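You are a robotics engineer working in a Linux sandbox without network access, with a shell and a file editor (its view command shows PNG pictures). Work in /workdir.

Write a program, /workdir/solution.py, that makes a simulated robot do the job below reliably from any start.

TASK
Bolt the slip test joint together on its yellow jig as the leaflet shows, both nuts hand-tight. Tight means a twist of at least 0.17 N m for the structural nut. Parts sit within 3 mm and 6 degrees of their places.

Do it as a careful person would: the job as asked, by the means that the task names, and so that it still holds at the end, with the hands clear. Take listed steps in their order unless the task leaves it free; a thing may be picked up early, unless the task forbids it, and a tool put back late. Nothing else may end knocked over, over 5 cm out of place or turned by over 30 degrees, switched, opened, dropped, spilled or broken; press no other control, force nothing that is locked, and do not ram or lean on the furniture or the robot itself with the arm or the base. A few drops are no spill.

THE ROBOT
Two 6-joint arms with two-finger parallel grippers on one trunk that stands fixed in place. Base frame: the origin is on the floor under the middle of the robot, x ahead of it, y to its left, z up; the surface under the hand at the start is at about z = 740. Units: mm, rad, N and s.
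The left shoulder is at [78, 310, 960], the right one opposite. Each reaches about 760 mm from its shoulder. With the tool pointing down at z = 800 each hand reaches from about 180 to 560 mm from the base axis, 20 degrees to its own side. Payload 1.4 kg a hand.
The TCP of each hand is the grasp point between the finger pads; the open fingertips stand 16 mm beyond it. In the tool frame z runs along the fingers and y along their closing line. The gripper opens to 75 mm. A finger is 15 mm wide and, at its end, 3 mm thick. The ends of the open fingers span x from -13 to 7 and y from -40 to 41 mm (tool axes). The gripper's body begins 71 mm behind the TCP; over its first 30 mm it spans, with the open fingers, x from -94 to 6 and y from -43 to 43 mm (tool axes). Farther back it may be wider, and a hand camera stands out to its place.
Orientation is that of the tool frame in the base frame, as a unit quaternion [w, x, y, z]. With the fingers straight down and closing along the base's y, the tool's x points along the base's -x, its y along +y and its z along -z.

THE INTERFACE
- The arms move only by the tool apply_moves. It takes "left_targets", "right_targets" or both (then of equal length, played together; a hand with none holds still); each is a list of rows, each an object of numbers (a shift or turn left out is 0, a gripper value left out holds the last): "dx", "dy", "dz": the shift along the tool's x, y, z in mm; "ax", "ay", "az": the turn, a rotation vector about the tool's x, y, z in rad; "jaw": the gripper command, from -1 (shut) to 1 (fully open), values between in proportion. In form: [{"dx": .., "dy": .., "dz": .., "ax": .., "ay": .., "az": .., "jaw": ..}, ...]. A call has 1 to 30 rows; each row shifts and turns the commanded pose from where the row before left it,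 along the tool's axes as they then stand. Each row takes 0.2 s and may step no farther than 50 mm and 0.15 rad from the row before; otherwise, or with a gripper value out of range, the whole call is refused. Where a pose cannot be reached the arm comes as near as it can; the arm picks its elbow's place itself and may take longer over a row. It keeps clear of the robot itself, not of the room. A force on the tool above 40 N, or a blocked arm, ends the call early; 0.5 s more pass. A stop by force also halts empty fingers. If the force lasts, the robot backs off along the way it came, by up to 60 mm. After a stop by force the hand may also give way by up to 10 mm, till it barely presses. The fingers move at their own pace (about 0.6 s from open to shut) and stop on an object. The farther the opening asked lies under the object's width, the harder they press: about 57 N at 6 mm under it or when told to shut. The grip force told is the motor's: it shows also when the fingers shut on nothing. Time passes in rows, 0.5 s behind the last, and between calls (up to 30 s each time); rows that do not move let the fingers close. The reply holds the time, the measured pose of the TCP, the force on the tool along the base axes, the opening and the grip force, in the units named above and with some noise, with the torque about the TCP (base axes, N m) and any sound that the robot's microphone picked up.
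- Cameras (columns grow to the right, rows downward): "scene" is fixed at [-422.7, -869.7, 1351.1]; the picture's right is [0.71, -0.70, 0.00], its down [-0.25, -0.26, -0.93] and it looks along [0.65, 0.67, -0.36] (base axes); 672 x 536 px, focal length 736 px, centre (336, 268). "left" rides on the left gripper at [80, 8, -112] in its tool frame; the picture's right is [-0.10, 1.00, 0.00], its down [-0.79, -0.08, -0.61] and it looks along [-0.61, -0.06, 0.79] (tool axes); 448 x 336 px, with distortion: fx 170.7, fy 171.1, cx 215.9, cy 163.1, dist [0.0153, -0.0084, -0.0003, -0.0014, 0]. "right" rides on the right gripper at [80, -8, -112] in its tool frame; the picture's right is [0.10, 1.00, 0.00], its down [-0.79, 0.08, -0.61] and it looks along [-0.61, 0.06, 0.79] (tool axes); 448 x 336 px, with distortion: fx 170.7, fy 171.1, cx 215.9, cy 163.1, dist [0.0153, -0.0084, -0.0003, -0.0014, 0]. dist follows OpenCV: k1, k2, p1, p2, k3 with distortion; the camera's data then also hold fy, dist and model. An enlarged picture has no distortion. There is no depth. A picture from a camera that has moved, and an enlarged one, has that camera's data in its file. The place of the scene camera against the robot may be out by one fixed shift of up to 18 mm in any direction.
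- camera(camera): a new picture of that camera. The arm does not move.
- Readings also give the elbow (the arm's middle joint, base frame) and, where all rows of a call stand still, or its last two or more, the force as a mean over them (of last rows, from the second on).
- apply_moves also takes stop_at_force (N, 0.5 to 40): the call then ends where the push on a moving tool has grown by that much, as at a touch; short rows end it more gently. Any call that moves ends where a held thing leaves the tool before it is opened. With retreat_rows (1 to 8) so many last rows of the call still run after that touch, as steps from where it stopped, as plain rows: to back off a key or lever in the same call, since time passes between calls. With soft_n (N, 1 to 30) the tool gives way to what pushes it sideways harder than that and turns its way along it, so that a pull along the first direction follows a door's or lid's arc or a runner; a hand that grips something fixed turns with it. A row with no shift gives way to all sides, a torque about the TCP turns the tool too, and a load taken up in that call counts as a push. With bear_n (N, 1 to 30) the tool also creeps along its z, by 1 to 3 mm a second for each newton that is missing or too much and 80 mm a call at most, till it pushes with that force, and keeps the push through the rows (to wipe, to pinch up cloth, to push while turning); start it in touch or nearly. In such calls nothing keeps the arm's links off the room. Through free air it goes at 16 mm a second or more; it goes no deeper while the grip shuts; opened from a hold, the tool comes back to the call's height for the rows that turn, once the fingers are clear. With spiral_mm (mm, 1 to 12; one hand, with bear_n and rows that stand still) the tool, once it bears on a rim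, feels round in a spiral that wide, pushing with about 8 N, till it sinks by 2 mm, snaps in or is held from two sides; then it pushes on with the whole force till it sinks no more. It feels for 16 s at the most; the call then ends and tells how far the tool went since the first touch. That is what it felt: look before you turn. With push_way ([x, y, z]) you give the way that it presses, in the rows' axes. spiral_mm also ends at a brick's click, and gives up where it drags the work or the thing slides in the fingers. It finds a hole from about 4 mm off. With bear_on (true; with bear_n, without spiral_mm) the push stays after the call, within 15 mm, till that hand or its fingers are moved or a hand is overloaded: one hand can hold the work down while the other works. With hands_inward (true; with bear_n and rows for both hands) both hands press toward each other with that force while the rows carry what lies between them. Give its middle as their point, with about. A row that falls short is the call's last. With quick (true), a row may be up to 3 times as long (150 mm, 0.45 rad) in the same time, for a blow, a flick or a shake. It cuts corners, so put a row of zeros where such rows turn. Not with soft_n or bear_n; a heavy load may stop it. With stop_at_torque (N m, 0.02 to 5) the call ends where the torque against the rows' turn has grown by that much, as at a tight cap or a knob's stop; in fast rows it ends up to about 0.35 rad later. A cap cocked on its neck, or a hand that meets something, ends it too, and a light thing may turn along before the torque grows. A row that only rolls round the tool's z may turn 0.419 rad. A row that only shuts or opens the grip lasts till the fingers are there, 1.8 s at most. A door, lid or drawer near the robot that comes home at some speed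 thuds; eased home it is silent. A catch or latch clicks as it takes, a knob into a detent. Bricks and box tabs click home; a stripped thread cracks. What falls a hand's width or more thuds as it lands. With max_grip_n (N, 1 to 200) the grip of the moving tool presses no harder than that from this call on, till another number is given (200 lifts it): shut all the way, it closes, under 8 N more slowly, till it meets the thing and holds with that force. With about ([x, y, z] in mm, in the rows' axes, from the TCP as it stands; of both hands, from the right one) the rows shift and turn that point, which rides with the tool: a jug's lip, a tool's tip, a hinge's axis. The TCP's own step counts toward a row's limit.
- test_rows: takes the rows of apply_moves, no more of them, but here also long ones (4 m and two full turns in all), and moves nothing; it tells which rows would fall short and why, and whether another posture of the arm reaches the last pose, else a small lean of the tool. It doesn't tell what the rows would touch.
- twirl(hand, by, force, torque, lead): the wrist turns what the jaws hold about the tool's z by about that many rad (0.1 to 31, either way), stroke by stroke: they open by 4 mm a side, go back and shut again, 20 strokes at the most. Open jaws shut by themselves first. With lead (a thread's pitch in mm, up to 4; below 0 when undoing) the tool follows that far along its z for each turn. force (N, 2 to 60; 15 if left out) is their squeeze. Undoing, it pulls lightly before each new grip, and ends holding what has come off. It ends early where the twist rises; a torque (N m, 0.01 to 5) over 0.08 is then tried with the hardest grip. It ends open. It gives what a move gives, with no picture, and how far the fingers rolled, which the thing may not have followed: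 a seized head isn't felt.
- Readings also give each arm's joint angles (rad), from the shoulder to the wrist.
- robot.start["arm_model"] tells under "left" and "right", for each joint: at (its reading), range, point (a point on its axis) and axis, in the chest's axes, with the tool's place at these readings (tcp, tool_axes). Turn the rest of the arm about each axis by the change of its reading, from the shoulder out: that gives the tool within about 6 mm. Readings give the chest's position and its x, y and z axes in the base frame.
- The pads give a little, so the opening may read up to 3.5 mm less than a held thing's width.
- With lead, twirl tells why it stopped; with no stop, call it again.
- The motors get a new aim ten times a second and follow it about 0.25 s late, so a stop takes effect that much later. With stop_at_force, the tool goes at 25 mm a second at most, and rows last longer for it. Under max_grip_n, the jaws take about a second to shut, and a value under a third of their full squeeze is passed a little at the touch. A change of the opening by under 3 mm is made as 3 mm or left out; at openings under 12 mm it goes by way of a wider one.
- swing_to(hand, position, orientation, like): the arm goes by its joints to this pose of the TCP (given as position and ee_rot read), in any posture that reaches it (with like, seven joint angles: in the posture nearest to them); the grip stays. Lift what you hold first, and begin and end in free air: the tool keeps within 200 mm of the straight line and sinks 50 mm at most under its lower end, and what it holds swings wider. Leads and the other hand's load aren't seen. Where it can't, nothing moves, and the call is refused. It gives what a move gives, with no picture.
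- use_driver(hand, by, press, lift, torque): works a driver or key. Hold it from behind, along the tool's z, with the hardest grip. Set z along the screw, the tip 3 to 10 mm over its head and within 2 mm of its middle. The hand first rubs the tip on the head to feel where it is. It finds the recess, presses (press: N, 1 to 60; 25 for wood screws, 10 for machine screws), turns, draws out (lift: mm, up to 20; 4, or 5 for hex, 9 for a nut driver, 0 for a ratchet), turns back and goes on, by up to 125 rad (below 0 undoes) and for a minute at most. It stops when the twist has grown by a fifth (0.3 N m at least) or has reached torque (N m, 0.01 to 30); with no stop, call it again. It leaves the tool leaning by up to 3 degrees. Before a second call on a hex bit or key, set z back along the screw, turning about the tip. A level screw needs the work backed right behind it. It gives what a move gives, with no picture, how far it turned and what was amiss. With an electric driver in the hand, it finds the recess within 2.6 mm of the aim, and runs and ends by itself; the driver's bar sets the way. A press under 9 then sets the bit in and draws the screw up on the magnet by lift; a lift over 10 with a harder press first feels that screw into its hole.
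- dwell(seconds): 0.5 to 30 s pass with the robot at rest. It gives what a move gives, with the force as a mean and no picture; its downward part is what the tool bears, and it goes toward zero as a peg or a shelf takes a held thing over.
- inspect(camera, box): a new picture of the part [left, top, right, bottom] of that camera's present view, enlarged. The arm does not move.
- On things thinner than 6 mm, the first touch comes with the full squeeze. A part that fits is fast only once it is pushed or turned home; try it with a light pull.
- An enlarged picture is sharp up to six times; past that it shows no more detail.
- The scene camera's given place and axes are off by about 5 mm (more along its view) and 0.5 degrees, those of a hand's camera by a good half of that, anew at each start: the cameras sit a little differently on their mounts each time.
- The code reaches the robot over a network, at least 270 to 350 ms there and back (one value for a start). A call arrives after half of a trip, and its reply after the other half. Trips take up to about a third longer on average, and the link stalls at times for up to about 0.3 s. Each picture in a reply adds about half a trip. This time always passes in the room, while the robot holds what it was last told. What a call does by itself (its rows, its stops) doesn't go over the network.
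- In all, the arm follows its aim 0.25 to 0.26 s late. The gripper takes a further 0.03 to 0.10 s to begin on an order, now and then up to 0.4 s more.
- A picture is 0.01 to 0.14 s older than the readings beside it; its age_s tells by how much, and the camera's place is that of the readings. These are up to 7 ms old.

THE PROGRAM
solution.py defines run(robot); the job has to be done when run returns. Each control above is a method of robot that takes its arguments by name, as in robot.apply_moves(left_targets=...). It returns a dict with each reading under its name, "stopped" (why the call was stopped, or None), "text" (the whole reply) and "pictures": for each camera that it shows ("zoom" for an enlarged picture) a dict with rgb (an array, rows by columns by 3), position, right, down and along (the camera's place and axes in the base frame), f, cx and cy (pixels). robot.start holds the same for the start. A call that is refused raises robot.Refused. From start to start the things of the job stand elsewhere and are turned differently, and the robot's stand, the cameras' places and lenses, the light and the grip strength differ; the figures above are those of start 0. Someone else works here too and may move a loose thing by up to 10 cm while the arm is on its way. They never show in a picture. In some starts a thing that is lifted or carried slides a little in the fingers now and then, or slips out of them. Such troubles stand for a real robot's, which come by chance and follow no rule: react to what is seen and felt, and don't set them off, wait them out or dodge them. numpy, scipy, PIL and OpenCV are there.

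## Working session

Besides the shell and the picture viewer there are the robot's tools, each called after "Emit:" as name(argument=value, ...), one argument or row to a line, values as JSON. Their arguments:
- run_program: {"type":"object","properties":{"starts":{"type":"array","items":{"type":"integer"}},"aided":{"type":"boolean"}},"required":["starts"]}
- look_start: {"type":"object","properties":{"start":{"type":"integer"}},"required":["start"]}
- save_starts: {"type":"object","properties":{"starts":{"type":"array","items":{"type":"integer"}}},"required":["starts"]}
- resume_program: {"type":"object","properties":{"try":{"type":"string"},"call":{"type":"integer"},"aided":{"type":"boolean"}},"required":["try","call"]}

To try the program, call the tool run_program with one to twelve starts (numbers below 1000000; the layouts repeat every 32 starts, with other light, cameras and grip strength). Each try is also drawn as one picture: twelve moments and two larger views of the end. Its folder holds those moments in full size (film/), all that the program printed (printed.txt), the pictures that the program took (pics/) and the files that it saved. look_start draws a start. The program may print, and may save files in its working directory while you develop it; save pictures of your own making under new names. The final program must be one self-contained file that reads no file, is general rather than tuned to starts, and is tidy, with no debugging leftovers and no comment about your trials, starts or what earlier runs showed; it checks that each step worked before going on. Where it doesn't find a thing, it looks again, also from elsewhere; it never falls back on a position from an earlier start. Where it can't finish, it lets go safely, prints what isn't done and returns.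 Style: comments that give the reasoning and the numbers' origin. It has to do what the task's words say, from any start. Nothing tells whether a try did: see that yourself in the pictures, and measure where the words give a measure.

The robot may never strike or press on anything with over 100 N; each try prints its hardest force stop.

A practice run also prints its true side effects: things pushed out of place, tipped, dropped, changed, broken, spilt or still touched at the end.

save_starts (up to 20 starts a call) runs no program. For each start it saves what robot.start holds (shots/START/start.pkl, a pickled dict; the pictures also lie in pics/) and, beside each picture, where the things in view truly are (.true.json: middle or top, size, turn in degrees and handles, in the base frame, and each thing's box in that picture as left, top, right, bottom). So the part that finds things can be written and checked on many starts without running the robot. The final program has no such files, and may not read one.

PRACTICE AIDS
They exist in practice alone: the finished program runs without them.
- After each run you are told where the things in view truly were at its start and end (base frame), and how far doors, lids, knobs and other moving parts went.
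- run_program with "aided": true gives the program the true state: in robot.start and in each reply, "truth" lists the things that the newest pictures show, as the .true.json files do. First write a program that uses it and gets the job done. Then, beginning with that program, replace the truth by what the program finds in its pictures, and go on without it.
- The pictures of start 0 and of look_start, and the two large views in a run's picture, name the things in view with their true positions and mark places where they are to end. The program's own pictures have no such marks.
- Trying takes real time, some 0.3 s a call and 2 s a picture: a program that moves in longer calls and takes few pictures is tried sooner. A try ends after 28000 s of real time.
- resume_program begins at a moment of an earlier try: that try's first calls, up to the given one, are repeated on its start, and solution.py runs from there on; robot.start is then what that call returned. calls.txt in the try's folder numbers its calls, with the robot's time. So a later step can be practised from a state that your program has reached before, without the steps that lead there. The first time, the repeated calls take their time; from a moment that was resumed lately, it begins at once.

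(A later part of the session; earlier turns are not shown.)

```bash
cd /workdir && cat src/i_work.py src/h_plan.py
```

```text
# ---------------------------------------------------------------------------
# Moving about, looking for things, and carrying them.
# ---------------------------------------------------------------------------

NEEDED = {BOLT: 2, WASHER: 4, COVER: 2, PULL: 2, NUT: 2}
REACHABLE = (240, 840, -600, 600)
# The upper half of a hand camera's picture, which the fingers leave free, in three enlargements.
TILES = ((116, 1, 316, 151), (18, 1, 218, 151), (214, 1, 414, 151))
SQUARE = np.arange(-25, 26, 5) * DEG  # the fixtures stand roughly square to the table


class Setback(Exception):
    """A step didn't work out, and the job goes on from a new look at things."""


def round_about(place, reach):
    return place[0] - reach, place[0] + reach, place[1] - reach, place[1] + reach


class Worker:
    def __init__(self, robot):
        belief = Belief()
        self.scene = Scene(belief)
        self.arms = self.right, self.left = [Arm(robot, side, belief) for side in ("right", "left")]
        self.out = None  # the arm that is over the table; the other one waits aside
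        self.checked = []
        self.jig = self.last_seen = None

    def ground(self):
        return Ground(self.scene.things)

    # -- moving about ---------------------------------------------------------------------------

    def travel(self, arm, goal, opening=None):
        """Goes by the joints, on the lowest arch that clears everything."""
        if self.out not in (None, arm):
            self.park()
        self.out = arm
        ground = self.ground()
        share = np.linspace(0, 1, 40)[:, None]
        start, end = (arm.chain.joints(T)[0] for T in (arm.pose, goal))
        direct = arm.chain.forward(start + share * (end - start))[0]
        inward = unit((arm.chain.base - direct[:, :3, 3]) * [1, 1, 0])
        ends = [np.linalg.norm(direct[:, :3, 3] - direct[k, :3, 3], axis=1) for k in (0, -1)]
        options = []
        for up, back in ((0, 0), (20, 10), (45, 25), (40, 70), (80, 50), (120, 90)):
            path = poses(direct[:, :3, 3] + np.sin(np.pi * share) ** 0.6 * (up * UP + back * inward), direct[:, :3, :3])
            free = room(ground, path, max(arm.opening, opening or 0), 6)
            if arm.held:
                load = apply(arm.in_hand, arm.held.corners) @ path[:, :3, :3].transpose(0, 2, 1) + path[:, None, :3, 3]
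                free = np.minimum(free, (load[..., 2] - ground.under(load, 14)).min(1))
            # Near its ends the way can't be roomier than they are.
            wanted = np.minimum(22, np.minimum(free[0] + 0.2 * ends[0], free[-1] + 0.2 * ends[1]) - 4)
            margin = arm.margin(path)
            options.append((max((wanted - free).max(), 0) + 100 * (margin.min() < min(0.1, *margin[[0, -1]]) - 0.02), path))
        dbg(" travel", arm.side, goal[:3, 3], [round(float(o[0])) for o in options])  #dbg
        arm.follow(min(options, key=lambda option: option[0])[1], opening=opening)
        arm.trim(goal)

    def rise(self, arm):
        """Straight up till what is held is off any bolt, and then back a little."""
        arm.lead = untwist(arm.aim @ inverse(arm.read), arm.read[:3, 3])
        start, height = arm.pose, 18
        if arm.held:
            load = apply(start @ arm.in_hand, np.r_[arm.held.corners, arm.held.spots])
            height = max(height, self.ground().under(load, 10).max() - load[:, 2].min() + 6)
        clear = shifted(start, height * UP)
        end = shifted(hover(start), max(height - 50, 0) * UP)
        try:
            arm.follow(np.concatenate([straight(start, clear), straight(clear, end)[1:]]), 0.45)
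            arm.trim(end)
        except OutOfReach:
            pass

    def park(self):
        arm = self.out
        if arm:
            self.travel(arm, pose([270, np.sign(arm.chain.base[1]) * 450, 1000], DOWN), FULLY_OPEN)
            self.out = None

    # -- looking --------------------------------------------------------------------------------

    def take_bearings(self, arm):
        """A whole picture of the fixtures tells how the hand truly stands in this posture."""
        view = arm.photo()
        for fixture in self.scene.fixtures():
            if fixture.kind not in (TUB, LEAFLET):
                self.scene.measure(arm, view, fixture, 120)
        return view

    def overlook(self, x, y, arm=None):
        """Takes a hand to where its camera has a place on the table in the upper half of its picture."""
        arm = arm or (self.right if y < 0 else self.left)
        out, tilt = (np.interp(x, (300, 490, 700), values) for values in ((290, 400, 470), (-8, 13, 35)))
        self.travel(arm, pose([out, y, 950], hand_turn(0, tilt * DEG)), FULLY_OPEN)
        if arm not in self.checked and arm.find_fingers():
            self.checked.append(arm)
            dbg("fingers", (arm.mount - arm.stated_mount)[:3, 3])  #dbg
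        return arm, self.take_bearings(arm)

    def missing(self):
        return [kind for kind, count in NEEDED.items() if sum(t.kind is kind for t in self.scene.things) < count]

    def scan(self, arm, kinds):
        for box in TILES:
            wanted = [kind for kind in kinds if kind in self.missing()]
            if wanted:
                view = arm.photo(box)
                for fixture in self.scene.fixtures():
                    if fixture.kind in (JIG, TRAY):
                        self.scene.measure(arm, view, fixture, 150)
                self.scene.discover(arm, view, wanted, REACHABLE)

    def find_fixture(self, arm, view, kind, area):
        if not self.scene.loose(kind):
            self.scene.discover(arm, view, [kind], area, SQUARE)
        return next(iter(self.scene.loose(kind)), None)

    def survey(self):
        """The jig is in the middle, bolts, washers and nuts are to its right, and the plates to its left."""
        for x, y in ((490, -100), (490, 100), (650, -100), (650, 100)):
            arm, view = self.overlook(x, y)
            self.jig = self.find_fixture(arm, view, JIG, (370, 730, -270, 270))
            if self.jig:
                break
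        else:
            raise Setback("the jig is not to be seen")
        middle = self.jig.pose[1, 3]
        for x, y, side, fixtures, kinds in (
                (490, -260, self.right, (TRAY, TUB), (BOLT, WASHER, NUT)),
                (700, -260, self.right, (TRAY, TUB), (BOLT, WASHER, NUT)),
                (700, -30, self.right, (LEAFLET,), (BOLT, WASHER, NUT)),
                (490, 260, self.left, (RACK,), (COVER, PULL, BOLT)),
                (700, 260, self.left, (RACK, LEAFLET), (COVER, PULL, BOLT))):
            arm, view = self.overlook(x, middle + y, side)
            for kind in fixtures:
                offset = {TRAY: (0, -260), TUB: (50, -490), RACK: (0, 270), LEAFLET: (180, 0)}[kind]
                self.find_fixture(arm, view, kind, round_about(self.jig.pose[:2, 3] + offset, 135))
            self.scan(arm, kinds)
        for kind in self.missing():
            self.search(kind)

    def search(self, kind, near=None):
        """Looks for missing parts of a kind from one place after another, beginning near a given one."""
        middle = self.jig.pose[1, 3]
        if near is None:
            near = self.jig.pose[:3, 3] + [0, 260 if kind in (COVER, PULL) else -260, 0]
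        places = [(x, middle + y) for y in (-330, -170, 0, 170, 330) for x in (330, 560, 720)]
        for x, y in [near[:2]] + sorted(places, key=lambda place: np.linalg.norm(place - near[:2])):
            if kind in self.missing():
                self.scan(self.overlook(x, float(np.clip(y, -480, 480)))[0], NEEDED)

    def sight(self, arm, part):
        """A close look at one loose part."""
        view = arm.close_up(part.corners, 9)
        if self.scene.measure(arm, view, part):
            return True
        part.loosen(spread(6, 6, 2, 1, 1, 8))
        return bool(self.scene.measure(arm, view, part))

    def lose(self, part):
        self.last_seen = part.middle
        self.scene.remove(part)
        raise Setback(f"a {part.kind.name} isn't where it was")

    # -- carrying -------------------------------------------------------------------------------

    def close_in(self, arm, part, tool, opening):
        """Brings the open hand to a pose at a part, which is given as a function of where that is seen."""
        planned = part.pose
        self.travel(arm, hover(tool()), opening)
        self.take_bearings(arm)
        if not self.sight(arm, part):
            self.lose(part)
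        if np.abs(apply(part.pose - planned, part.kind.corners)).max() > 10:
            raise Setback(f"the {part.kind.name} lies otherwise than thought")
        for height, pace in ((15, 0.6), (0, 0.25)):
            arm.glide(shifted(tool(), height * UP), pace)
            for _ in range(3):
                if not self.sight(arm, part):
                    self.lose(part)
                goal = shifted(tool(), height * UP)
                dbg("  at", height, "miss", deg6(arm.miss(goal)), "F", arm.force)  #dbg
                if not height and arm.miss(goal)[2] < -6:
                    raise Setback("the fingers came down on something")
                if size_of(arm.miss(goal)) < (1.8 if height else 1.1):
                    break
                arm.home_in(goal, tries=2)

    def take(self, move):
        arm, part, grip = move.arm, move.part, move.grip
        dbg("take", part.kind.name, part.middle, arm.side, "cost", float(move.cost), "ht", ht(move.tool), "skew", move.skew / DEG, "stop" if move.stop is not None else "")  #dbg
        self.close_in(arm, part, lambda: move.tool, grip.opening)
        arm.set_opening(0)
        dbg("  shut", arm.opening, deg6(arm.miss(move.tool)))  #dbg
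        if not grip.width - 5 < arm.opening < grip.width + 1.5:
            arm.set_opening(grip.opening)
            part.loosen(spread(4, 4, 0.5, 0.5, 0.5, 8))
            raise Setback(f"the fingers didn't close on the {part.kind.name}")
        arm.held, arm.in_hand, arm.width = part.kind, inverse(move.grasp), grip.width
        self.scene.remove(part)
        self.rise(arm)
        self.watch(arm)

    def watch(self, arm, things=()):
        """One close look at the held part, and at the things that it is to go on."""
        if arm.opening < arm.width - 6:
            raise Setback("the part has slipped out of the fingers")
        points = [apply(arm.pose @ arm.in_hand, arm.held.corners)] + [t.corners for t in things if t.kind.mass]
        if things and len(points) == 1:
            points.append(apply(self.jig.pose, upright(rectangle(50, 110), 15, 25)))
        view = arm.close_up(np.vstack(points), 8)
        if not arm.find_held(view, [thing.body for thing in self.scene.things]):
            dbg("  HELD NOT SEEN")  #dbg
        return [self.scene.measure(arm, view, thing, 40) for thing in things]

    def line_up(self, arm, goal, things, tolerance):
        for _ in range(5):
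            self.watch(arm, things)
            dbg("  line up miss", deg6(arm.miss(goal())), "F", arm.force)  #dbg
            if size_of(arm.miss(goal())) < tolerance:
                return
            arm.home_in(goal(), 0.7 * tolerance, 3)

    def let_go(self, arm):
        arm.set_opening(min(arm.width + 12, FULLY_OPEN))
        arm.held = None
        self.rise(arm)

    def set_down(self, arm, stop):
        """Puts the held part on the mat, to be taken anew."""
        kind = arm.held
        def goal(height):
            return shifted(stop @ inverse(arm.in_hand), height * UP)
        self.travel(arm, hover(goal(0)))
        self.take_bearings(arm)
        arm.glide(goal(10), 0.6)
        self.line_up(arm, lambda: goal(10), (), 2.5)
        arm.glide(goal(max(-2, -room(self.ground(), goal(0)[None], arm.width + 10)[0])), 0.2)
        self.let_go(arm)
        part = self.scene.add(kind, stop, spread(3, 3, 0.7, 0.3, 0.3, 5))
        if not self.sight(arm, part):
            self.lose(part)

    def slide_nearer(self, part):
        """Hooks the fingers behind a plate, and draws it toward the robot as far as the way is free."""
        cost, arm, tool = hook(self.arms, self.ground(), part)
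        toward = -part.pose[:3, 0] * np.sign(part.pose[0, 0])
        others = Ground([thing for thing in self.scene.things if thing is not part])
        near_side = apply(part.pose, np.mgrid[:1, -60:61:5, :1].reshape(3, -1).T) + 25 * toward
        ways = np.arange(0, 151, 5)
        blocked = others.under(near_side + ways[:, None, None] * toward, 2).max(1) > part.pose[2, 3] + 2
        way = min(ways[blocked], default=150) - 15
        dbg("slide", part.middle, "cost", float(cost), ht(part.pose @ tool), way)  #dbg
        if not np.isfinite(cost) or way < 30:
            return False
        self.close_in(arm, part, lambda: part.pose @ tool, HOOK_OPENING)
        end = shifted(part.pose @ tool, (way + 5) * toward)
        part.put(shifted(part.pose, way * toward), spread(7, 4, 0.5, 0.3, 0.3, 4))
        arm.glide(end, 0.25)
        dbg("  slid miss", deg6(arm.miss(end)), "F", arm.force)  #dbg
        arm.glide(shifted(end, 18 * UP - 6 * toward), 0.4)
        arm.glide(hover(end), 0.6)
        if not self.sight(arm, part):
            self.lose(part)
        return True

# ---------------------------------------------------------------------------
# Choosing grasps. Most places are too far for a hand that points straight down,
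# so every heading and tilt is weighed by its reach and by the room round it.
# ---------------------------------------------------------------------------

LEAST_MARGIN = 0.03  # rad
TILTS = np.r_[-30:30:10, 30:45:5, 45:67:3] * DEG
ROUND = np.arange(0, 360, 10) * DEG
ENDWISE = (np.pi / 2, -np.pi / 2)
PAD = np.array([(x, 0, z) for x in np.linspace(-7.5, 6.5, 15) for z in np.linspace(-10, 16, 27)])


def hand_points(opening):
    """Points on the fingertips, on the rest of the fingers, and on the hand with its camera and wrist."""
    def fingers(levels, count):
        rings = [[np.interp(-z, -FINGER[:, 0], finger_rings(opening, side)[:, k, axis]) for axis in range(3)]
                 for side in (1, -1) for z in levels for k in range(4)]
        rings = np.reshape(rings, (-1, 4, 3))
        return np.linspace(rings[:, :2], rings[:, [3, 2]], count).reshape(-1, 3)

    def grid(xs, ys, zs):
        return np.array([(x, y, z) for x in xs for y in ys for z in zs], float)

    camera = grid((-13, 13), (-21, 0, 21), (-13, 0, 13)) @ about(1, -38 * DEG).T + [86, 0, -120]
    return (fingers((16, 12, 8, 3, -3), 3), fingers((-11, -20, -30, -42, -56, -71), 5),
            np.vstack([grid(range(-94, 7, 20), (-43, -21, 0, 21, 43), (-71, -101)), camera,
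                       grid((10, 30, 50), (-10, 10), (-120, -135)),
                       grid((-84, -44, -4), (-40, 0, 40), (-165, -205))]))


class Grip:
    """Ways to hold a part across one of its widths: tool poses in the part's frame, each with a cost.

    The hand may come askew by some pairs of a turn and a lean (degrees): the fingers
    then line the part up as they close.
    """

    def __init__(self, kind, width, opening, ways, turns=(), leans=()):
        self.width, self.opening = width, opening
        self.skews = np.array([(a, b) for a in (0, *turns, *np.negative(turns))
                               for b in (0, *leans, *np.negative(leans))]) * DEG
        shut = np.vstack(hand_points(width))
        ways = [(T, cost) for T, cost in ways if not kind.shape.contains(apply(T, shut), 0.5).any()]
        self.tools = np.array([T for T, _ in ways])
        self.costs = np.array([cost for _, cost in ways])


def rim_grasp(heading, tilt, thickness, corner, along=0.0):
    """The pads' middle on the sides of a flat part, with their lowest corner at a height over its underside."""
    R = hand_turn(heading, tilt)
    pad = PAD @ R.T
    height = corner - pad[:, 2].min()
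    touch = pad[np.abs(pad[:, 2] + height - thickness / 2) <= thickness / 2].mean(0)
    return pose([-touch[0], along - touch[1], height], R)


def axis_grasp(heading, tilt, height, depth):
    """A point of the pads, so deep beyond the TCP, on a bolt's axis."""
    return pose([0, 0, height], hand_turn(heading, tilt)) @ pose([0, 0, -depth])


def plate_ways(thickness, corners):
    return [(rim_grasp(heading, tilt, thickness, corner, along), cost + (along / 22) ** 2)
            for heading in ENDWISE for tilt in TILTS for along in (0, 15, -15, 30, -30) for corner, cost in corners]


def lying_ways(heights):
    return [(axis_grasp(heading, tilt * DEG, height, 11.5), 0) for heading in ENDWISE
            for tilt in range(-180, 180, 4) for height in heights]


# The hand's height is good to about 2 mm, so thin parts are taken with the pads' corner below them
# where there is room. The shallower grasps serve on a flat surface, or at the end of the arm's reach.
NUT_GRIP = Grip(NUT, 24, 44, [(rim_grasp(heading, tilt, 13, 3), 0) for heading in ROUND[::6] for tilt in TILTS[:-2]],
                (8, 16, 24))
GRIPS = {
    WASHER: [Grip(WASHER, 30, 50, [(rim_grasp(heading, tilt, 4, corner), cost) for heading in ROUND
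                                   for tilt in TILTS[:-4] for corner, cost in ((-3.5, 0), (0, 3))])],
    NUT: [NUT_GRIP],
    COVER: [Grip(COVER, 50, 74, plate_ways(6, ((-3, 0), (0.5, 2))), (7, 14, 21))],
    PULL: [Grip(PULL, 50, 74, plate_ways(10, ((-1, 0), (1.5, 0.5))), (7, 14, 21))],
    BOLT: [Grip(BOLT, 16, 32, [(axis_grasp(heading, tilt, height, depth), cost) for heading in ROUND for tilt in TILTS
                               for height, depth, cost in ((32, 4, 0), (43, 6, 0.4), (50, 10, 2), (52, 13, 5))], (4,))],
}
LYING_GRIPS = [Grip(BOLT, 16, 32, lying_ways((24, 34, 44)), (10, 20), (10,)),
               Grip(BOLT, 27.7, 42, lying_ways((5,)), (10, 20), (10, 20))]
# From how high over its seat a part may be let go, where the fingers have no room lower down.
DROPS = {WASHER: 6, NUT: 0, COVER: 5, PULL: 3, BOLT: 3}


def grips_at(kind, T):
    return LYING_GRIPS if kind is BOLT and T[2, 2] < 0.5 else GRIPS[kind]


def hover(tools):
    """Where the hand takes its first look at a grasp: above it and, if tilted, a little short of it."""
    return poses(tools[..., :3, 3] + 60 * UP - tools[..., :3, 2] * [35, 35, 0], tools[..., :3, :3])


def room(ground, tools, opening, spare=0):
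    """How far (mm) the hand could sink from each of some poses, with so much to spare at its sides."""
    least = np.full(len(tools), np.inf)
    for points, reach, gap in zip(hand_points(opening), (2, 4, 6), (0, 3, 4)):
        world = np.float32(points) @ np.float32(tools[:, :3, :3]).transpose(0, 2, 1) + np.float32(tools[:, None, :3, 3])
        least = np.minimum(least, (world[..., 2] - ground.under(world, reach + spare)).min(1) - gap)
    return least


def strain(arm, ground, tools, opening, rise=0.0):
    """The cost of some tool poses that may be raised by so much; endless where they can't be had."""
    cost = np.full(len(tools), np.inf)
    index = np.flatnonzero((np.abs(tools[:, 2, 1]) < 0.4) & (tools[:, 2, 2] < -0.35))
    margin = np.minimum(arm.margin(tools[index]), arm.margin(hover(tools[index])))
    index, margin = index[margin > LEAST_MARGIN], margin[margin > LEAST_MARGIN]
    # The surfaces' heights are known to a millimetre, and a fingertip may brush them.
    lack = -room(ground, tools[index], opening) - 1
    index, margin, lack = index[lack <= rise], margin[lack <= rise], lack[lack <= rise]
    cramped = room(ground, tools[index], opening, 4) < -np.maximum(lack, 0) - 2
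    # Beyond 40 degrees or so the camera sees flat parts too nearly edge on.
    tilt = -np.arcsin(tools[index, 2, 0])
    cost[index] = (0.3 / margin) ** 2 + cramped + ((tilt - 20 * DEG) / (35 * DEG)) ** 2
    return cost


def skewed(tools, skew):
    """Tool poses turned about the upright, and leant sideways, at the fingertips."""
    tips = tools[..., :3, 3] + 11 * tools[..., :3, 2]
    R = about(2, skew[0]) @ rotation(skew[1] * unit(np.cross(tools[..., :3, 1], UP) + 1e-9)) @ tools[..., :3, :3]
    return poses(tips - 11 * R[..., 2], R)


def taking(arm, ground, grip, T):
    """For each way to hold a part, the cost of taking it at a pose, and the skew that this needs."""
    costs = np.array([strain(arm, ground, skewed(T @ grip.tools, skew), grip.opening) + skew @ skew / (15 * DEG) ** 2
                      for skew in grip.skews])
    return costs.min(0) + grip.costs, grip.skews[costs.argmin(0)]


def stroking(arm, ground, tools, axis):
    """The cost and the angle of a clockwise stroke from each of some tool poses: by two flats of a nut, or by one."""
    costs = np.array([strain(arm, ground, twist(np.r_[0, 0, 0, -angle * UP], axis) @ tools, NUT_GRIP.opening)
                      for angle in np.arange(0, 121, 20) * DEG])
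    one, two = costs[:4].max(0) + 2, costs.max(0)
    return np.minimum(one, two), np.where(two < one, 120, 60) * DEG


def leaving(arm, ground, kind, T, grasps, width):
    """For some ways to hold a part, the cost of fitting it at a pose, and the turn about its axis for that."""
    turns = poses(np.zeros(3), about(2, ROUND if kind is NUT else ROUND[::36 // kind.alike]))
    costs = np.array([stroking(arm, ground, T @ turn @ grasps, T[:3, 3])[0] if kind is NUT
                      else strain(arm, ground, T @ turn @ grasps, width + 10, DROPS[kind]) for turn in turns])
    return costs.min(0), turns[costs.argmin(0)]


class Move:
    """One arm takes a part in one way, for its seat or else for a stop on the mat."""

    def __init__(self, cost, part, arm, grip, way, skew, stop=None):
        self.cost, self.part, self.arm, self.grip, self.skew, self.stop = cost, part, arm, grip, skew, stop
        self.grasp = grip.tools[way]

    @property
    def tool(self):
        return skewed(self.part.pose @ self.grasp, self.skew)


def free_stops(ground, kind, jig):
    """Poses on the mat in front of the jig at which a part would lie free."""
    patch = np.mgrid[-70:71:10, -70:71:10, :1].reshape(3, -1).T
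    places = [place for place in apply(jig.pose, [(x, y, 2) for x in (-210, -150) for y in (-80, 0, 80)])
              if ground.under(place + patch, 6).max() < TABLE + 4]
    return [pose(place, yaw) @ stance for place in places for stance in kind.stances
            for yaw in np.arange(0, 2 * np.pi / (kind.alike if stance[2, 2] > 0.5 else 1) - 0.01, np.pi / 3)]


def plan(arms, ground, parts, seat, jig):
    """The first move of the easiest way to get one of some like parts to a seat, or None."""
    kind = parts[0].kind
    first = {(part, arm, grip): taking(arm, ground, grip, part.pose)
             for part in parts for arm in arms for grip in grips_at(kind, part.pose)}
    first = {key: value for key, value in first.items() if np.isfinite(value[0]).any()}

    @cache
    def last(arm, grip):
        return leaving(arm, ground, kind, seat, grip.tools, grip.width)[0]

    def moves(onward, stop=None):
        for (part, arm, grip), (cost, skews) in first.items():
            total = cost + onward(arm, grip)
            way = total.argmin()
            yield Move(total[way], part, arm, grip, way, skews[way], stop)

    options = list(moves(last))
    if options and min(move.cost for move in options) > 4.5:
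        for stop in free_stops(ground, kind, jig):
            # A stop from which the seat can't be reached still beats leaving the part where it is.
            rest = min(50, *((strain(arm, ground, stop @ grip.tools, grip.opening) + grip.costs + last(arm, grip)).min()
                             for arm in arms for grip in grips_at(kind, stop)))
            options += moves(lambda arm, grip: 2 + rest + strain(arm, ground, stop @ grip.tools, grip.width + 10), stop)
    return min((move for move in options if np.isfinite(move.cost)), key=lambda move: move.cost, default=None)


HOOK_OPENING = 40.0  # both fingers then fit between the rack's rails


def hook(arms, ground, part):
    """For a plate out of easy reach: a cost, an arm, and a tool pose (in the plate's frame) behind its far side."""
    away = 0.0 if part.pose[0, 0] > 0 else np.pi
    top = part.kind.corners[:, 2].max()
    tools = []
    for tilt in TILTS[TILTS > 0]:
        R = hand_turn(0, tilt)
        for corner in (-2, 1):
            # The finger's sloping front edge passes the plate's upper edge by 5 mm.
            place = np.array([30 + (top - corner) * np.tan(tilt), 0, corner]) - R @ [6.5, 0, 16]
            tools.append(pose(turn=away) @ pose(place, R))
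    tools = np.array(tools)
    costs = np.array([strain(arm, ground, part.pose @ tools, HOOK_OPENING) for arm in arms])
    which, way = np.unravel_index(costs.argmin(), costs.shape)
    return costs.min(), arms[which], tools[way]
```

```bash
cd /workdir && cat src/g_scene.py src/e_belief.py rec.py build.py dev.py
```

```text
# ---------------------------------------------------------------------------
# What is on the table: finding it, and keeping track of it.
# ---------------------------------------------------------------------------

TABLE = 740.0
PICTURE_NOISE = spread(0.3, 0.3, 0.3, 0.15, 0.15, 0.15)


def painted(rgb, paint):
    """Which pixels may show that paint. The bounds are wide, since light and glare vary."""
    red, green, blue = np.moveaxis(rgb.astype(np.float32), -1, 0)
    total, light = red + green + blue + 60, rgb.max(-1)
    warm, yellow = (red - green) / total, (green - blue) / total
    if paint == "brass":
        return (yellow > 0.07) & (warm > 0)
    if paint == "wood":
        return warm + yellow > 0.04
    if paint == "red":
        return ((warm > 0.035) | (light > 225)) & (yellow < 0.055)
    grey = (np.abs(warm) < 0.06) & (np.abs(yellow) < 0.05)
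    return grey & (light < 105 if paint == "black" else light > 70)


class Kind:
    """What all things of one sort share. Only the parts to be fitted have a mass.

    Things look the same after a turn by 2 pi / alike. Each stance is a way in which they
    can rest, given as their pose over a point of the surface that bears them.
    """

    def __init__(self, name, shape, alike=1, paint=None, mass=0.0, stances=(np.eye(4),), spots=None):
        self.name, self.shape, self.alike = name, shape, alike
        self.paint, self.mass, self.stances = paint, mass, stances
        self.corners = np.vstack([corners for corners, _, _ in shape.solids])
        self.middle = (self.corners.min(0) + self.corners.max(0)) / 2
        self.radius = np.linalg.norm(self.corners - self.middle, axis=1).max()
        inside = np.random.default_rng(0).uniform(self.corners.min(0), self.corners.max(0), (600, 3))
        self.spots = inside[shape.contains(inside, 1.2)][:24] if spots is None else spots  # where its paint shows


# A lying bolt rests on its head and its tip, 12 and 8 mm from its axis and 43 mm apart.
LYING = pose((-23, 0, 12.9), about(1, np.pi / 2 + np.arctan(4 / 43)) @ about(2, np.pi / 2))

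JIG = Kind("jig", jig_shape())
TRAY = Kind("tray", tray_shape())
RACK = Kind("rack", rack_shape(), paint="wood", spots=np.array([(x, y, 7) for x in (-135, 0, 135) for y in (75, -75)]))
TUB = Kind("tub", tub_shape())
LEAFLET = Kind("leaflet", leaflet_shape())
# The masses (kg) are those of steel.
BOLT = Kind("bolt", bolt_shape(), 6, "black", 0.11, (np.eye(4), LYING))
WASHER = Kind("washer", washer_shape(), 36, "steel", 0.015)
NUT = Kind("nut", nut_shape(), 6, "brass", 0.03)
COVER = Kind("cover plate", plate_shape(116, 6, (30, -30)), 2, "steel", 0.25)
PULL = Kind("pull plate", plate_shape(120, 10, (32,)), 1, "red", 0.45)


class Ground:
    """The height of whatever stands on the table, on a grid of 1 mm."""

    CORNER, SIZE = np.array([0.0, -900.0]), np.array([1100, 1800])

    def __init__(self, things):
        heights = np.full(self.SIZE, TABLE, np.float32)
        solids = [apply(thing.pose, corners) for thing in things for corners, _, _ in thing.kind.shape.solids]
        for corners in sorted(solids, key=lambda corners: corners[:, 2].max()):
            hull = cv2.convexHull(np.int32(16 * (corners[:, :2] - self.CORNER)[:, ::-1]).copy())
            cv2.fillConvexPoly(heights, hull, float(corners[:, 2].max()), shift=4)
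        self.swollen = {0: heights}

    def under(self, points, reach=0):
        """The greatest height within reach (mm) of some points."""
        if reach not in self.swollen:
            disc = cv2.getStructuringElement(cv2.MORPH_ELLIPSE, (2 * reach + 1,) * 2)
            self.swollen[reach] = cv2.dilate(self.swollen[0], disc)
        row, column = (np.clip(points[..., k] - self.CORNER[k] + 0.5, 0, self.SIZE[k] - 1).astype(int) for k in (0, 1))
        return self.swollen[reach][row, column]


def silhouette(view, bodies):
    mask = np.zeros(view.valid.shape, np.uint8)
    for shape, T in bodies:
        for corners, _, _ in shape.solids:
            pixels, depth = view.pixels(apply(T, corners))
            if depth.min() > 5:
                cv2.fillConvexPoly(mask, cv2.convexHull(np.int32(pixels)), 1)
    return mask > 0


def sweep(view, allowed, ground, kind, stance, yaws, area):
    """The likeliest poses of a thing in an area (x from, x to, y from, y to), on allowed pixels."""
    stride = float(np.clip(kind.radius / 14, 2.5, 7))
    if yaws is None:
        period = 2 * np.pi / (kind.alike if stance[2, 2] > 0.5 else 1)
        yaws = np.arange(0, period - 0.01, 2.2 * stride / kind.radius)
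    # A plate bridges what is under it, a small part rests on what is under its middle.
    feet = np.c_[np.zeros(15), np.linspace(-55, 55, 15), np.zeros(15)] if kind.radius > 40 else np.zeros((1, 3))
    ticks = np.arange(-45, 45, stride) + stride / 2
    patch = np.array([(x, y, TABLE + 8) for x in ticks for y in ticks])
    found = []
    for corner in np.mgrid[area[0]:area[1]:90, area[2]:area[3]:90, :1].reshape(3, -1).T:
        pixels, depth = view.pixels(corner + patch + [45, 45, 0])
        in_sight = (corner + patch + [45, 45, 0])[view.cells(pixels)[2] & (depth > 50)]
        for yaw in yaws if len(in_sight) else ():
            T = pose(turn=yaw) @ stance
            places = np.c_[in_sight[:, :2], ground.under(in_sight[:, None] + feet @ about(2, yaw).T).max(1)]
            if kind.paint:
                shown = view.share(allowed, places[:, None] + apply(T, kind.spots[:6]))
                places = places[(shown > (0.3 if kind.mass else 0.7)) & (places[:, 2] < TABLE + 75)]
            if not len(places):
                continue
            # The edges that face the camera hardly change within one patch, so they are worked out once.
            anchor = places[len(places) // 2]
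            contour = Contour(view, [(kind.shape, shifted(T, anchor))], limit=70 + kind.radius)
            if len(contour) < 15:
                continue
            blur = max(1.4, 0.55 * stride * view.focal[0] / np.linalg.norm(anchor - view.camera[:3, 3]))
            scores = contour.shift_scores(places - anchor, blur)
            for _ in range(3):
                best = scores.argmax()
                found.append((scores[best], shifted(T, places[best])))
                scores[np.linalg.norm(places - places[best], axis=1) < 15] = 0
    kept = []
    for score, T in sorted(found, key=lambda item: -item[0]):
        # The same place is tried again only at another height, or with the thing turned end for end.
        rivals = [other for other in kept if np.linalg.norm(apply(T - other, kind.middle) * [1, 1, 4]) < 15]
        if score > 0.16 and len(kept) < 7 and all(np.trace(T[:3, :3] @ other[:3, :3].T) < 0 for other in rivals):
            kept.append(T)
    return kept, spread(2 * stride, 2 * stride, 0.7, 0.2, 0.2, 2 * stride / kind.radius / DEG)


class Scene:
    def __init__(self, belief):
        self.belief = belief
        self.things, self.spares = [], []

    def add(self, kind, T, doubt, base=None):
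        thing = self.spares.pop() if self.spares else Thing(self.belief)
        thing.kind = kind
        thing.put(T, doubt, base)
        self.things.append(thing)
        return thing

    def remove(self, thing):
        self.things.remove(thing)
        self.spares.append(thing)

    def loose(self, kind):
        return [thing for thing in self.things if thing.kind is kind and not thing.base]

    def fixtures(self):
        return [thing for thing in self.things if not thing.kind.mass]

    def cover(self, arm, view, but=None):
        """All that might hide something in a view."""
        return [thing.body for thing in self.things if thing is not but] + arm.bodies(view.tool)

    def compare(self, arm, view, thing):
        """Fits a thing near where it is believed to be."""
        pivot = thing.pose[:3, 3]
        H = thing.sensitivity() - lever(pivot - arm.place(view).tool[:3, 3]) @ arm.sensitivity(view.read)
        prior = H @ self.belief.covariance @ H.T + PICTURE_NOISE
        result = fit([view], [thing.body], self.cover(arm, view, thing), pivot, prior)
        result.lesson = (H, prior, untwist(result.motion, pivot), result.covariance)
        return result

    def measure(self, arm, view, thing, least=25):
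        """Learns from a view where a thing is. Tells whether it is there, or None if too little of it shows."""
        result = self.compare(arm, view, thing)
        if thing.kind is PULL and not thing.base:
            # Its outline is the same end for end, and its hole may not have shown so far.
            thing.origin = thing.origin @ pose(turn=np.pi)
            turned = self.compare(arm, view, thing)
            if turned.quality > result.quality + 0.03:
                result = turned
            else:
                thing.origin = thing.origin @ pose(turn=np.pi)
        dbg("   measure", thing.kind.name, "q", result.quality, "n", result.count, deg6(result.lesson[2]), "chi", chi(result))  #dbg
        if result.count < least:
            return None
        if result.quality > GOOD_FIT:
            self.belief.learn(*result.lesson)
            arm.place(view)
        return bool(result.quality > GOOD_FIT)

    def plausible(self, arm, view, paint, kind, T):
        """Whether a part at this pose would show its paint, and stand neither in nor behind what is known."""
        spots = apply(T, kind.spots)
        taken = silhouette(view, [thing.body for thing in self.things if thing.kind.mass] + arm.bodies(view.tool))
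        inside = max(thing.kind.shape.contains(apply(inverse(thing.pose), spots), 1.5).mean() for thing in self.things)
        return view.share(~taken, spots) > 0.7 and view.share(paint, spots) > 0.4 and inside < 0.15

    def discover(self, arm, view, kinds, area, yaws=None):
        """Adds the things of some kinds that show in a view and are not yet known."""
        free = ~silhouette(view, arm.bodies(arm.place(view).tool))
        found = []
        for kind in kinds:
            paint = painted(view.rgb, kind.paint) & free if kind.mass else painted(view.rgb, kind.paint) | ~free
            ground = Ground([thing for thing in self.things if kind.mass and (thing.base or not thing.kind.mass)])
            for stance in kind.stances:
                places, doubt = sweep(view, paint, ground, kind, stance, yaws, area)
                for T in places:
                    if not kind.mass or self.plausible(arm, view, paint, kind, T):
                        trial = self.add(kind, T, doubt)
                        result = self.compare(arm, view, trial)
                        self.remove(trial)
                        if result.count > 40:
                            found.append((result.merit, kind, paint, T, result.motion @ T, doubt))
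        new = []
        for merit, kind, paint, T, fitted, doubt in sorted(found, key=lambda item: -item[0]):
            if (merit > SURE_FIT and self.plausible(arm, view, paint, kind, fitted) if kind.mass
                    else merit > GOOD_FIT and not self.loose(kind)):
                new.append(self.add(kind, T, doubt))
                self.measure(arm, view, new[-1])
                dbg("  new", kind.name, "q", merit, new[-1].pose[:3, 3], yaw_of(T) / DEG, lean_of(T) / DEG)  #dbg
        return new

# ---------------------------------------------------------------------------
# One Kalman filter holds the errors of both arms and the places of all things.
# A picture tells where a thing is against a camera, and so corrects both.
# ---------------------------------------------------------------------------

class Belief:
    def __init__(self):
        self.mean, self.covariance = np.zeros(0), np.zeros((0, 0))

    def add(self, covariance):
        """Takes in new unknowns, and returns their place in the state."""
        start = len(self.mean)
        self.mean = np.r_[self.mean, np.zeros(len(covariance))]
        self.covariance = block_diag(self.covariance, covariance)
        return slice(start, len(self.mean))

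    def fade(self, block, keep, fresh):
        """Keeps a share of what is known of some unknowns, and adds a fresh doubt."""
        self.mean[block] *= keep
        self.covariance[block] *= keep
        self.covariance[:, block] *= keep
        self.covariance[block, block] += fresh

    def learn(self, H, prior, step, posterior):
        """Takes in that H @ state, of which prior was the covariance, has turned out step off."""
        gain = np.linalg.solve(prior, H @ self.covariance).T
        self.mean += gain @ step
        self.covariance -= gain @ (prior - posterior) @ gain.T


def lever(offset):
    """Restates a twist about a pivot that lies at an offset from its own."""
    return np.block([[np.eye(3), np.cross(np.eye(3), offset).T], [np.zeros((3, 3)), np.eye(3)]])


class Thing:
    """A part or fixture. A part that is fitted on the jig goes along with that."""

    def __init__(self, belief):
        self.belief = belief
        self.block = belief.add(np.eye(6))
        self.kind = self.origin = self.base = None

    def put(self, T, doubt, base=None):
        self.base = base
        self.origin = inverse(base.pose) @ T if base else T
        self.belief.fade(self.block, 0, doubt)

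    def loosen(self, doubt):
        self.belief.fade(self.block, 1, doubt)

    @property
    def pose(self):
        T = self.base.pose @ self.origin if self.base else self.origin
        return twist(self.belief.mean[self.block], T[:3, 3]) @ T

    @property
    def body(self):
        return self.kind.shape, self.pose

    @property
    def corners(self):
        return apply(self.pose, self.kind.corners)

    @property
    def middle(self):
        return apply(self.pose, self.kind.middle)

    def sensitivity(self):
        """How the pose, as a twist about its origin, depends on the filter's state."""
        H = np.zeros((6, len(self.belief.mean)))
        H[:, self.block] = np.eye(6)
        if self.base:
            H[:, self.base.block] = lever(self.pose[:3, 3] - self.base.pose[:3, 3])
        return H
# ---- recording wrapper (development only)
import pickle as _pk, time as _tm, traceback as _tb, os as _os
_RESUME=None
class _Rec:
    def __init__(s,robot):
        s._r=robot;s.start=robot.start;s.Refused=robot.Refused;s.t=0.;s.truth=[];s.n0=0
        if _RESUME:
            s.ck=_pk.load(open(_RESUME,'rb'));s.start=s.ck['start'];s.n0=s.ck['call']
            for p in s.start['pictures'].values(): p['rgb']=np.full((336,448,3),99,np.uint8)
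        s.log=[('start',{},s._slim(s.start))]
    def _slim(s,r):
        r=dict(r)
        if 'pictures' in r: r['pictures']={k:{a:b for a,b in p.items() if a!='rgb'} for k,p in r['pictures'].items()}
        return r
    def __getattr__(s,name):
        f=getattr(s._r,name)
        def call(**kw):
            r=f(**kw);s.log.append((name,kw,s._slim(r)));s.t=r.get('time_s',s.t)
            if r.get('pictures'): s.truth=r.get('truth',[])
            return r
        return call
_LOGF=None;_R=None
def dbg(*a):
    _LOGF.write('%3d %6.1f '%(_R.n0+len(_R.log)-1,_R.t)+' '.join(str(np.round(x,2).tolist()) if isinstance(x,(np.ndarray,float)) else str(x) for x in a)+'\n');_LOGF.flush()
def deg6(v): return np.round(np.asarray(v)/[1,1,1,DEG,DEG,DEG],1)
def chi(r): H,P,s,C=r.lesson;return float(np.sqrt(s@np.linalg.solve(P,s)))
def tru(kind,arm):
    c=[t for t in _R.truth if kind.name in t['name'] and 'board' not in t['name'] and 'centre' in t]
    if not c: return ''
    t=min(c,key=lambda t:np.linalg.norm(t['centre']-arm.pose[:3,3]));return 'TRUE %s y%s t%s'%([int(v) for v in t['centre']],int(t['yaw']),t.get('tilt'))
_run=run
def run(robot):
    global _LOGF,_R
    _LOGF=open('dbg.txt','w');_R=_Rec(robot);t=_tm.time();c=_tm.process_time()
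    try: _run(_R)
    finally:
        dbg('end; real %.0f s, cpu %.0f s'%(_tm.time()-t,_tm.process_time()-c));_pk.dump(_R.log,open('rec.pkl','wb'))
def ht(T): return '%d/%d'%(np.degrees(np.arctan2(-T[0,1],T[1,1])),-np.degrees(np.arcsin(T[2,0])))
_KINDS={k.name:k for k in (JIG,TRAY,RACK,TUB,LEAFLET,BOLT,WASHER,NUT,COVER,PULL)}
def checkpoint(job):
    S=job.scene;al=S.things+S.spares;ix=lambda t:None if t is None else al.index(t);n=_R.n0+len(_R.log)-1
    d=dict(mean=S.belief.mean,cov=np.float64(S.belief.covariance),n=len(S.things),things=[(t.kind.name,t.block,t.origin,ix(t.base)) for t in al],call=n,
           fitted={SEATS.index(s):ix(t) for s,t in job.fitted.items()},out=job.out and job.out.side,jig=ix(job.jig),
           arms=[{k:v for k,v in a.__dict__.items() if k not in('robot','belief','chain','wide','held')} for a in job.arms],start=_R.log[0][2])
    dbg('CHECKPOINT',len(job.fitted))
    if len(job.fitted) in (0,5,10): _pk.dump(d,open('ck%d.pkl'%len(job.fitted),'wb'))
def restore(job):
    if not _RESUME: return
    d=_R.ck;S=job.scene;al=[Thing(S.belief) for _ in d['things']];S.belief.mean,S.belief.covariance=d['mean'],d['cov']
    for t,(k,b,o,base) in zip(al,d['things']): t.kind,t.block,t.origin,t.base=_KINDS[k],b,o,None if base is None else al[base]
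    S.things,S.spares=al[:d['n']],al[d['n']:];job.fitted={SEATS[k]:al[v] for k,v in d['fitted'].items()};job.jig=al[d['jig']]
    for a,v in zip(job.arms,d['arms']): a.__dict__.update(v)
    job.out=next((a for a in job.arms if a.side==d['out']),None);job.checked=list(job.arms);job.survey=lambda:None
"""build.py [tail.py ...]: solution.py = src/*.py (+ debugging tails). Lines ending in #dbg are kept only with tails."""
import glob,sys
text=''.join(open(f).read() for f in sorted(glob.glob('/workdir/src/[a-z]_*.py')))
if len(sys.argv)==1: text=''.join(l for l in text.splitlines(True) if not l.rstrip().endswith('#dbg'))
for f in sys.argv[1:]: text+='\n\n'+open(f).read()
compile(text,'solution.py','exec')
open('/workdir/solution.py','w').write(text);print(text.count('\n'),'lines')
import json,glob,pickle,os,sys,time
from PIL import Image
for _f in sorted(glob.glob('/workdir/src/[a-z]_*.py')): exec(compile(open(_f).read(),_f,'exec'))
np.set_printoptions(suppress=True,linewidth=200,precision=2)
def load(path):
    p=json.load(open(path[:-4]+'.json'));p['rgb']=np.array(Image.open(path).convert('RGB'));return p
def draw(view,bodies,cover=(),s=2,col=(255,0,255),img=None,limit=1500):
    if img is None: img=cv2.resize(view.rgb,None,fx=s,fy=s,interpolation=cv2.INTER_CUBIC)
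    c=Contour(view,bodies,cover,limit)
    if len(c):
        for u in view.pixels(c.points)[0]: cv2.circle(img,(int(((u[0]+.5)*s-.5)*16),int(((u[1]+.5)*s-.5)*16)),10,col,-1,cv2.LINE_AA,4)
    return img
def sheet(imgs,cols,out='v/a.png'):
    h=max(i.shape[0] for i in imgs);w=max(i.shape[1] for i in imgs);rows=(len(imgs)+cols-1)//cols
    M=np.zeros((h*rows,w*cols,3),np.uint8)
    for k,i in enumerate(imgs): M[k//cols*h:k//cols*h+i.shape[0],k%cols*w:k%cols*w+i.shape[1]]=i
    Image.fromarray(M).save('/workdir/'+out)
VERB=[False]
def dbg(*a):
    if VERB[0]: print(' '.join(str(np.round(x,2).tolist()) if isinstance(x,(np.ndarray,float)) else str(x) for x in a))
def deg6(v): return np.round(np.asarray(v)/[1,1,1,DEG,DEG,DEG],1)
def chi(r): H,P,s,C=r.lesson;return float(np.sqrt(s@np.linalg.solve(P,s)))
def run_log(d):
    """the calls of a try; picture calls get r['file']"""
    L=pickle.load(open(d+'/rec.pkl','rb'));fs=[f for f in sorted(glob.glob(d+'/pics/*.png'),key=lambda f:int(os.path.basename(f).split('_')[0])) if '/000_' not in f]
    pc=[r for n,kw,r in L[1:] if n in('camera','inspect')]
    for r,f in zip(pc,fs[len(fs)-len(pc):]): r['file']=f
    return L
def read_of(r,side):
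    w,x,y,z=r[side+'_ee_rot'];return pose(r[side+'_position'],Rotation.from_quat([x,y,z,w]).as_matrix())
```

```bash
cd /workdir && cat src/a_geom.py | sed -n 1,120p; cat src/b_parts.py
```

```text
from functools import cache

import cv2
import numpy as np
from scipy.linalg import block_diag
from scipy.spatial import ConvexHull
from scipy.spatial.transform import Rotation, Slerp

# ---------------------------------------------------------------------------
# Rigid motions. A pose is a 4 x 4 matrix, lengths are mm, angles rad.
# ---------------------------------------------------------------------------

DEG = np.pi / 180
UP = np.array([0.0, 0.0, 1.0])


def unit(v):
    v = np.asarray(v, float)
    return v / np.maximum(np.linalg.norm(v, axis=-1, keepdims=True), 1e-9)


def rotation(vector):
    return Rotation.from_rotvec(vector).as_matrix()


def rotvec(matrix):
    return Rotation.from_matrix(matrix[:3, :3]).as_rotvec()


def pose(place=(0, 0, 0), turn=None):
    """The pose at a place; the turn is a matrix, or an angle about the vertical."""
    T = np.eye(4)
    T[:3, 3] = place
    if turn is not None:
        T[:3, :3] = turn if np.ndim(turn) else rotation(UP * turn)
    return T


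def inverse(T):
    return pose(-T[:3, :3].T @ T[:3, 3], T[:3, :3].T)


def apply(T, points):
    return np.asarray(points, float) @ T[:3, :3].T + T[:3, 3]


def shifted(T, shift):
    return pose(T[:3, 3] + shift, T[:3, :3])


def twist(step, pivot):
    """The motion that turns by step[3:] about the pivot and then shifts by step[:3]."""
    R = rotation(step[3:])
    return pose(pivot + step[:3] - R @ pivot, R)


def untwist(T, pivot):
    return np.r_[apply(T, pivot) - pivot, rotvec(T)]


def yaw_of(T):
    return np.arctan2(T[1, 0] - T[0, 1], T[0, 0] + T[1, 1])


def lean_of(T):
    return np.arccos(np.clip(T[2, 2], -1, 1))


def wrap(angle, period=2 * np.pi):
    return (angle + period / 2) % period - period / 2


def spread(*sigmas):
    """A covariance from three shifts (mm) and three turns (degrees)."""
    return np.diag((np.array(sigmas, float) * [1, 1, 1, DEG, DEG, DEG]) ** 2 + 1e-12)


# ---------------------------------------------------------------------------
# Shapes: edges to look for in pictures, and convex solids that hide them.
# ---------------------------------------------------------------------------

def rectangle(length, width, x=0.0, y=0.0):
    return np.array([(1, 1), (-1, 1), (-1, -1), (1, -1)]) * [length / 2, width / 2] + [x, y]


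def polygon(sides, across_flats, x=0.0, y=0.0):
    """A regular polygon with a corner on the x axis."""
    angle = np.arange(sides) * 2 * np.pi / sides
    radius = across_flats / 2 / np.cos(np.pi / sides)
    return np.c_[np.cos(angle), np.sin(angle)] * radius + [x, y]


def upright(outline, low, high):
    return np.vstack([np.c_[outline, np.full(len(outline), z)] for z in (low, high)])


def faces_of(corners):
    """The planes (n, d) of a convex body: n . p + d < 0 inside."""
    return np.unique(ConvexHull(corners).equations.round(6), axis=0)


class Shape:
    """Edge samples and solids in a thing's own frame.

    An edge sample is a row of: point, tangent, the normals of the two faces that meet
    there, the radius of its rounding, and its length. A rod's flank has no faces; its
    first normal is zero and its second one holds +1 or -1 for the side.
    """

    def __init__(self, step=1.0):
        self.step = step
        self.edges = np.zeros((0, 14))
        self.solids = []

    def add_edges(self, points, tangent, first, second, rounding, length):
        columns = [np.broadcast_to(v, points.shape) for v in (points, tangent, first, second)]
        columns.append(np.broadcast_to([rounding, length], (len(points), 2)))
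        self.edges = np.vstack([self.edges, np.hstack(columns)])

    def line(self, a, b, first, second, rounding=0.0):

# ---------------------------------------------------------------------------
# The parts. Sizes are those of the M16 set as measured in enlarged pictures.
# Each part's origin is the middle of its underside; long sides run along y.
# ---------------------------------------------------------------------------

PEDESTALS = [(x, y) for x in (-90, -20) for y in (70, 0)]


def jig_shape():
    shape = Shape()
    shape.prism(rectangle(100, 260), 2, 15, 1.2)
    for side in (1, -1):
        outer, mouth, seat = (polygon(6, size, 0, 30 * side) for size in (36.4, 28, 25.1))
        shape.prism(outer, 15, 23.2, holes=[upright(polygon(6, 26, 0, 30 * side), 14, 24)])
        shape.rim(mouth, 23.2, (-1, 0.8), (0, 1))
        shape.rim(seat, 21.4, (-1, 0), (-1, 0.8))
        shape.rim(seat, 15, (-1, 0), (0, -1))
        shape.prism(rectangle(67.2, 17, 0, 107 * side), 15, 35)
        for x in (29.6, -29.6):
            foot, ridge = rectangle(8, 17, x, 107 * side), rectangle(4, 17, x, 107 * side)
            shape.posts(foot, 35, 40.5)
            shape.rim(ridge, 42.8, (1, 0.5), (0, 1))
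            shape.solid(np.vstack([upright(foot, 35, 40.5), upright(ridge, 35, 42.8)]))
    return shape


def bolt_shape():
    shape = Shape(0.5)
    shape.prism(polygon(6, 24), 0, 10, 1.1)
    shape.flanks(0, 0, 15.9, 10, 53.3)
    shape.circle(0, 0, 10, 15.9, (1, 0), (0, -1))
    shape.circle(0, 0, 53.3, 15.9, (1, 0), (1, 1))
    shape.circle(0, 0, 55.3, 12.7, (1, 1), (0, 1))
    shape.solid(np.vstack([upright(polygon(16, 15.6), 10, 53.3), upright(polygon(16, 12.5), 10, 55.3)]))
    return shape


def washer_shape():
    shape = Shape(0.5)
    shape.rod(0, 0, 30, 0, 4, [shape.bore(0, 0, 16.7, 0, 4)])
    return shape


def nut_shape():
    shape = Shape(0.5)
    shape.prism(polygon(6, 24), 0, 13, 0.7, [shape.bore(0, 0, 16.8, 0, 13)])
    return shape


def plate_shape(length, thickness, holes):
    shape = Shape(0.7)
    shape.prism(rectangle(50, length), 0, thickness, 0, [shape.bore(0, y, 18.5, 0, thickness) for y in holes])
    return shape


def rack_shape():
    shape = Shape(1.5)
    shape.prism(rectangle(300, 170), 0, 7.8, 1)
    for y in (36, -36):
        shape.solid(upright(rectangle(279, 10, 0, y), 7.8, 18))
    return shape


def tray_shape():
    shape = Shape(1.0)
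    shape.prism(rectangle(220, 190), 0, 7.8, 1)
    for x, y in PEDESTALS:
        shape.rod(x, y, 22.7, 7.8, 18)
    return shape


# Cross-sections of a finger in tool axes, from its tip up: z, the x of its front and back edge, and
# how far its inner and outer face lie beyond half the opening. The tips meet first.
FINGER = np.array([(16, 6.5, -7.5, 0, 3), (-11, 6.5, -33, 1.6, 7.7), (-42, 6.5, -62, 3.5, 20.5),
                   (-71, 6.5, -105, 5, 26)])


def finger_rings(opening, side):
    return np.array([[(x, side * (opening / 2 + y), z)
                      for x, y in ((front, inner), (front, outer), (back, outer), (back, inner))]
                     for z, front, back, inner, outer in FINGER])


def fingers_shape(opening):
    shape = Shape(0.5)
    for side in (1, -1):
        rings = finger_rings(opening, side)
        for k in range(4):
            shape.ridge(rings[:3, k], [(ring[k - 1], ring[k - 3]) for ring in rings[:2]], 0.75)
            shape.ridge(rings[0, [k - 1, k]], [(rings[1, k], rings[0, k - 3])], 0.75)
        for low, high in zip(rings, rings[1:]):
            shape.solid(np.vstack([low, high]), skin=0.6)
    return shape


def fingers_cover(opening):
    """The fingers as something that only hides; swollen, lest their edges pass for a part's."""
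    shape = Shape()
    for side in (1, -1):
        rings = finger_rings(opening, side)
        for low, high in zip(rings, rings[1:]):
            shape.solid(np.vstack([low, high]), skin=-0.5)
    shape.solid(upright(rectangle(100, 86, -44), -101, -71))
    return shape


def tub_shape():
    """A laundry tub by its foot and inner rim, with room over its middle for what is heaped in it."""
    shape = Shape(2.0)
    shape.rim(rectangle(280, 200), 0, (1, 0), (0, -1))
    shape.rim(rectangle(284, 202), 81, (1, 0), (0, 1))
    shape.solid(upright(rectangle(290, 210), 0, 81), skin=12.0)
    shape.solid(upright(rectangle(240, 140), 0, 150), skin=30.0)
    return shape


def leaflet_shape():
    """A card that leans away from the robot; its origin is the middle of its foot."""
    shape = Shape(2.0)
    up, left = np.array([np.sin(26 * DEG), 0, np.cos(26 * DEG)]), np.array([0, 210.0, 0])
    face = np.cross(up, unit(left))
    shape.line(-left, left, face, -up)
    for side in (left, -left):
        shape.line(side, side + 280 * up, face, side)
    for low in range(0, 280, 20):
        shape.solid([side + mark * up - depth * face
                     for side in (left, -left) for mark in (low, low + 20) for depth in (0, 3)])
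    return shape
```

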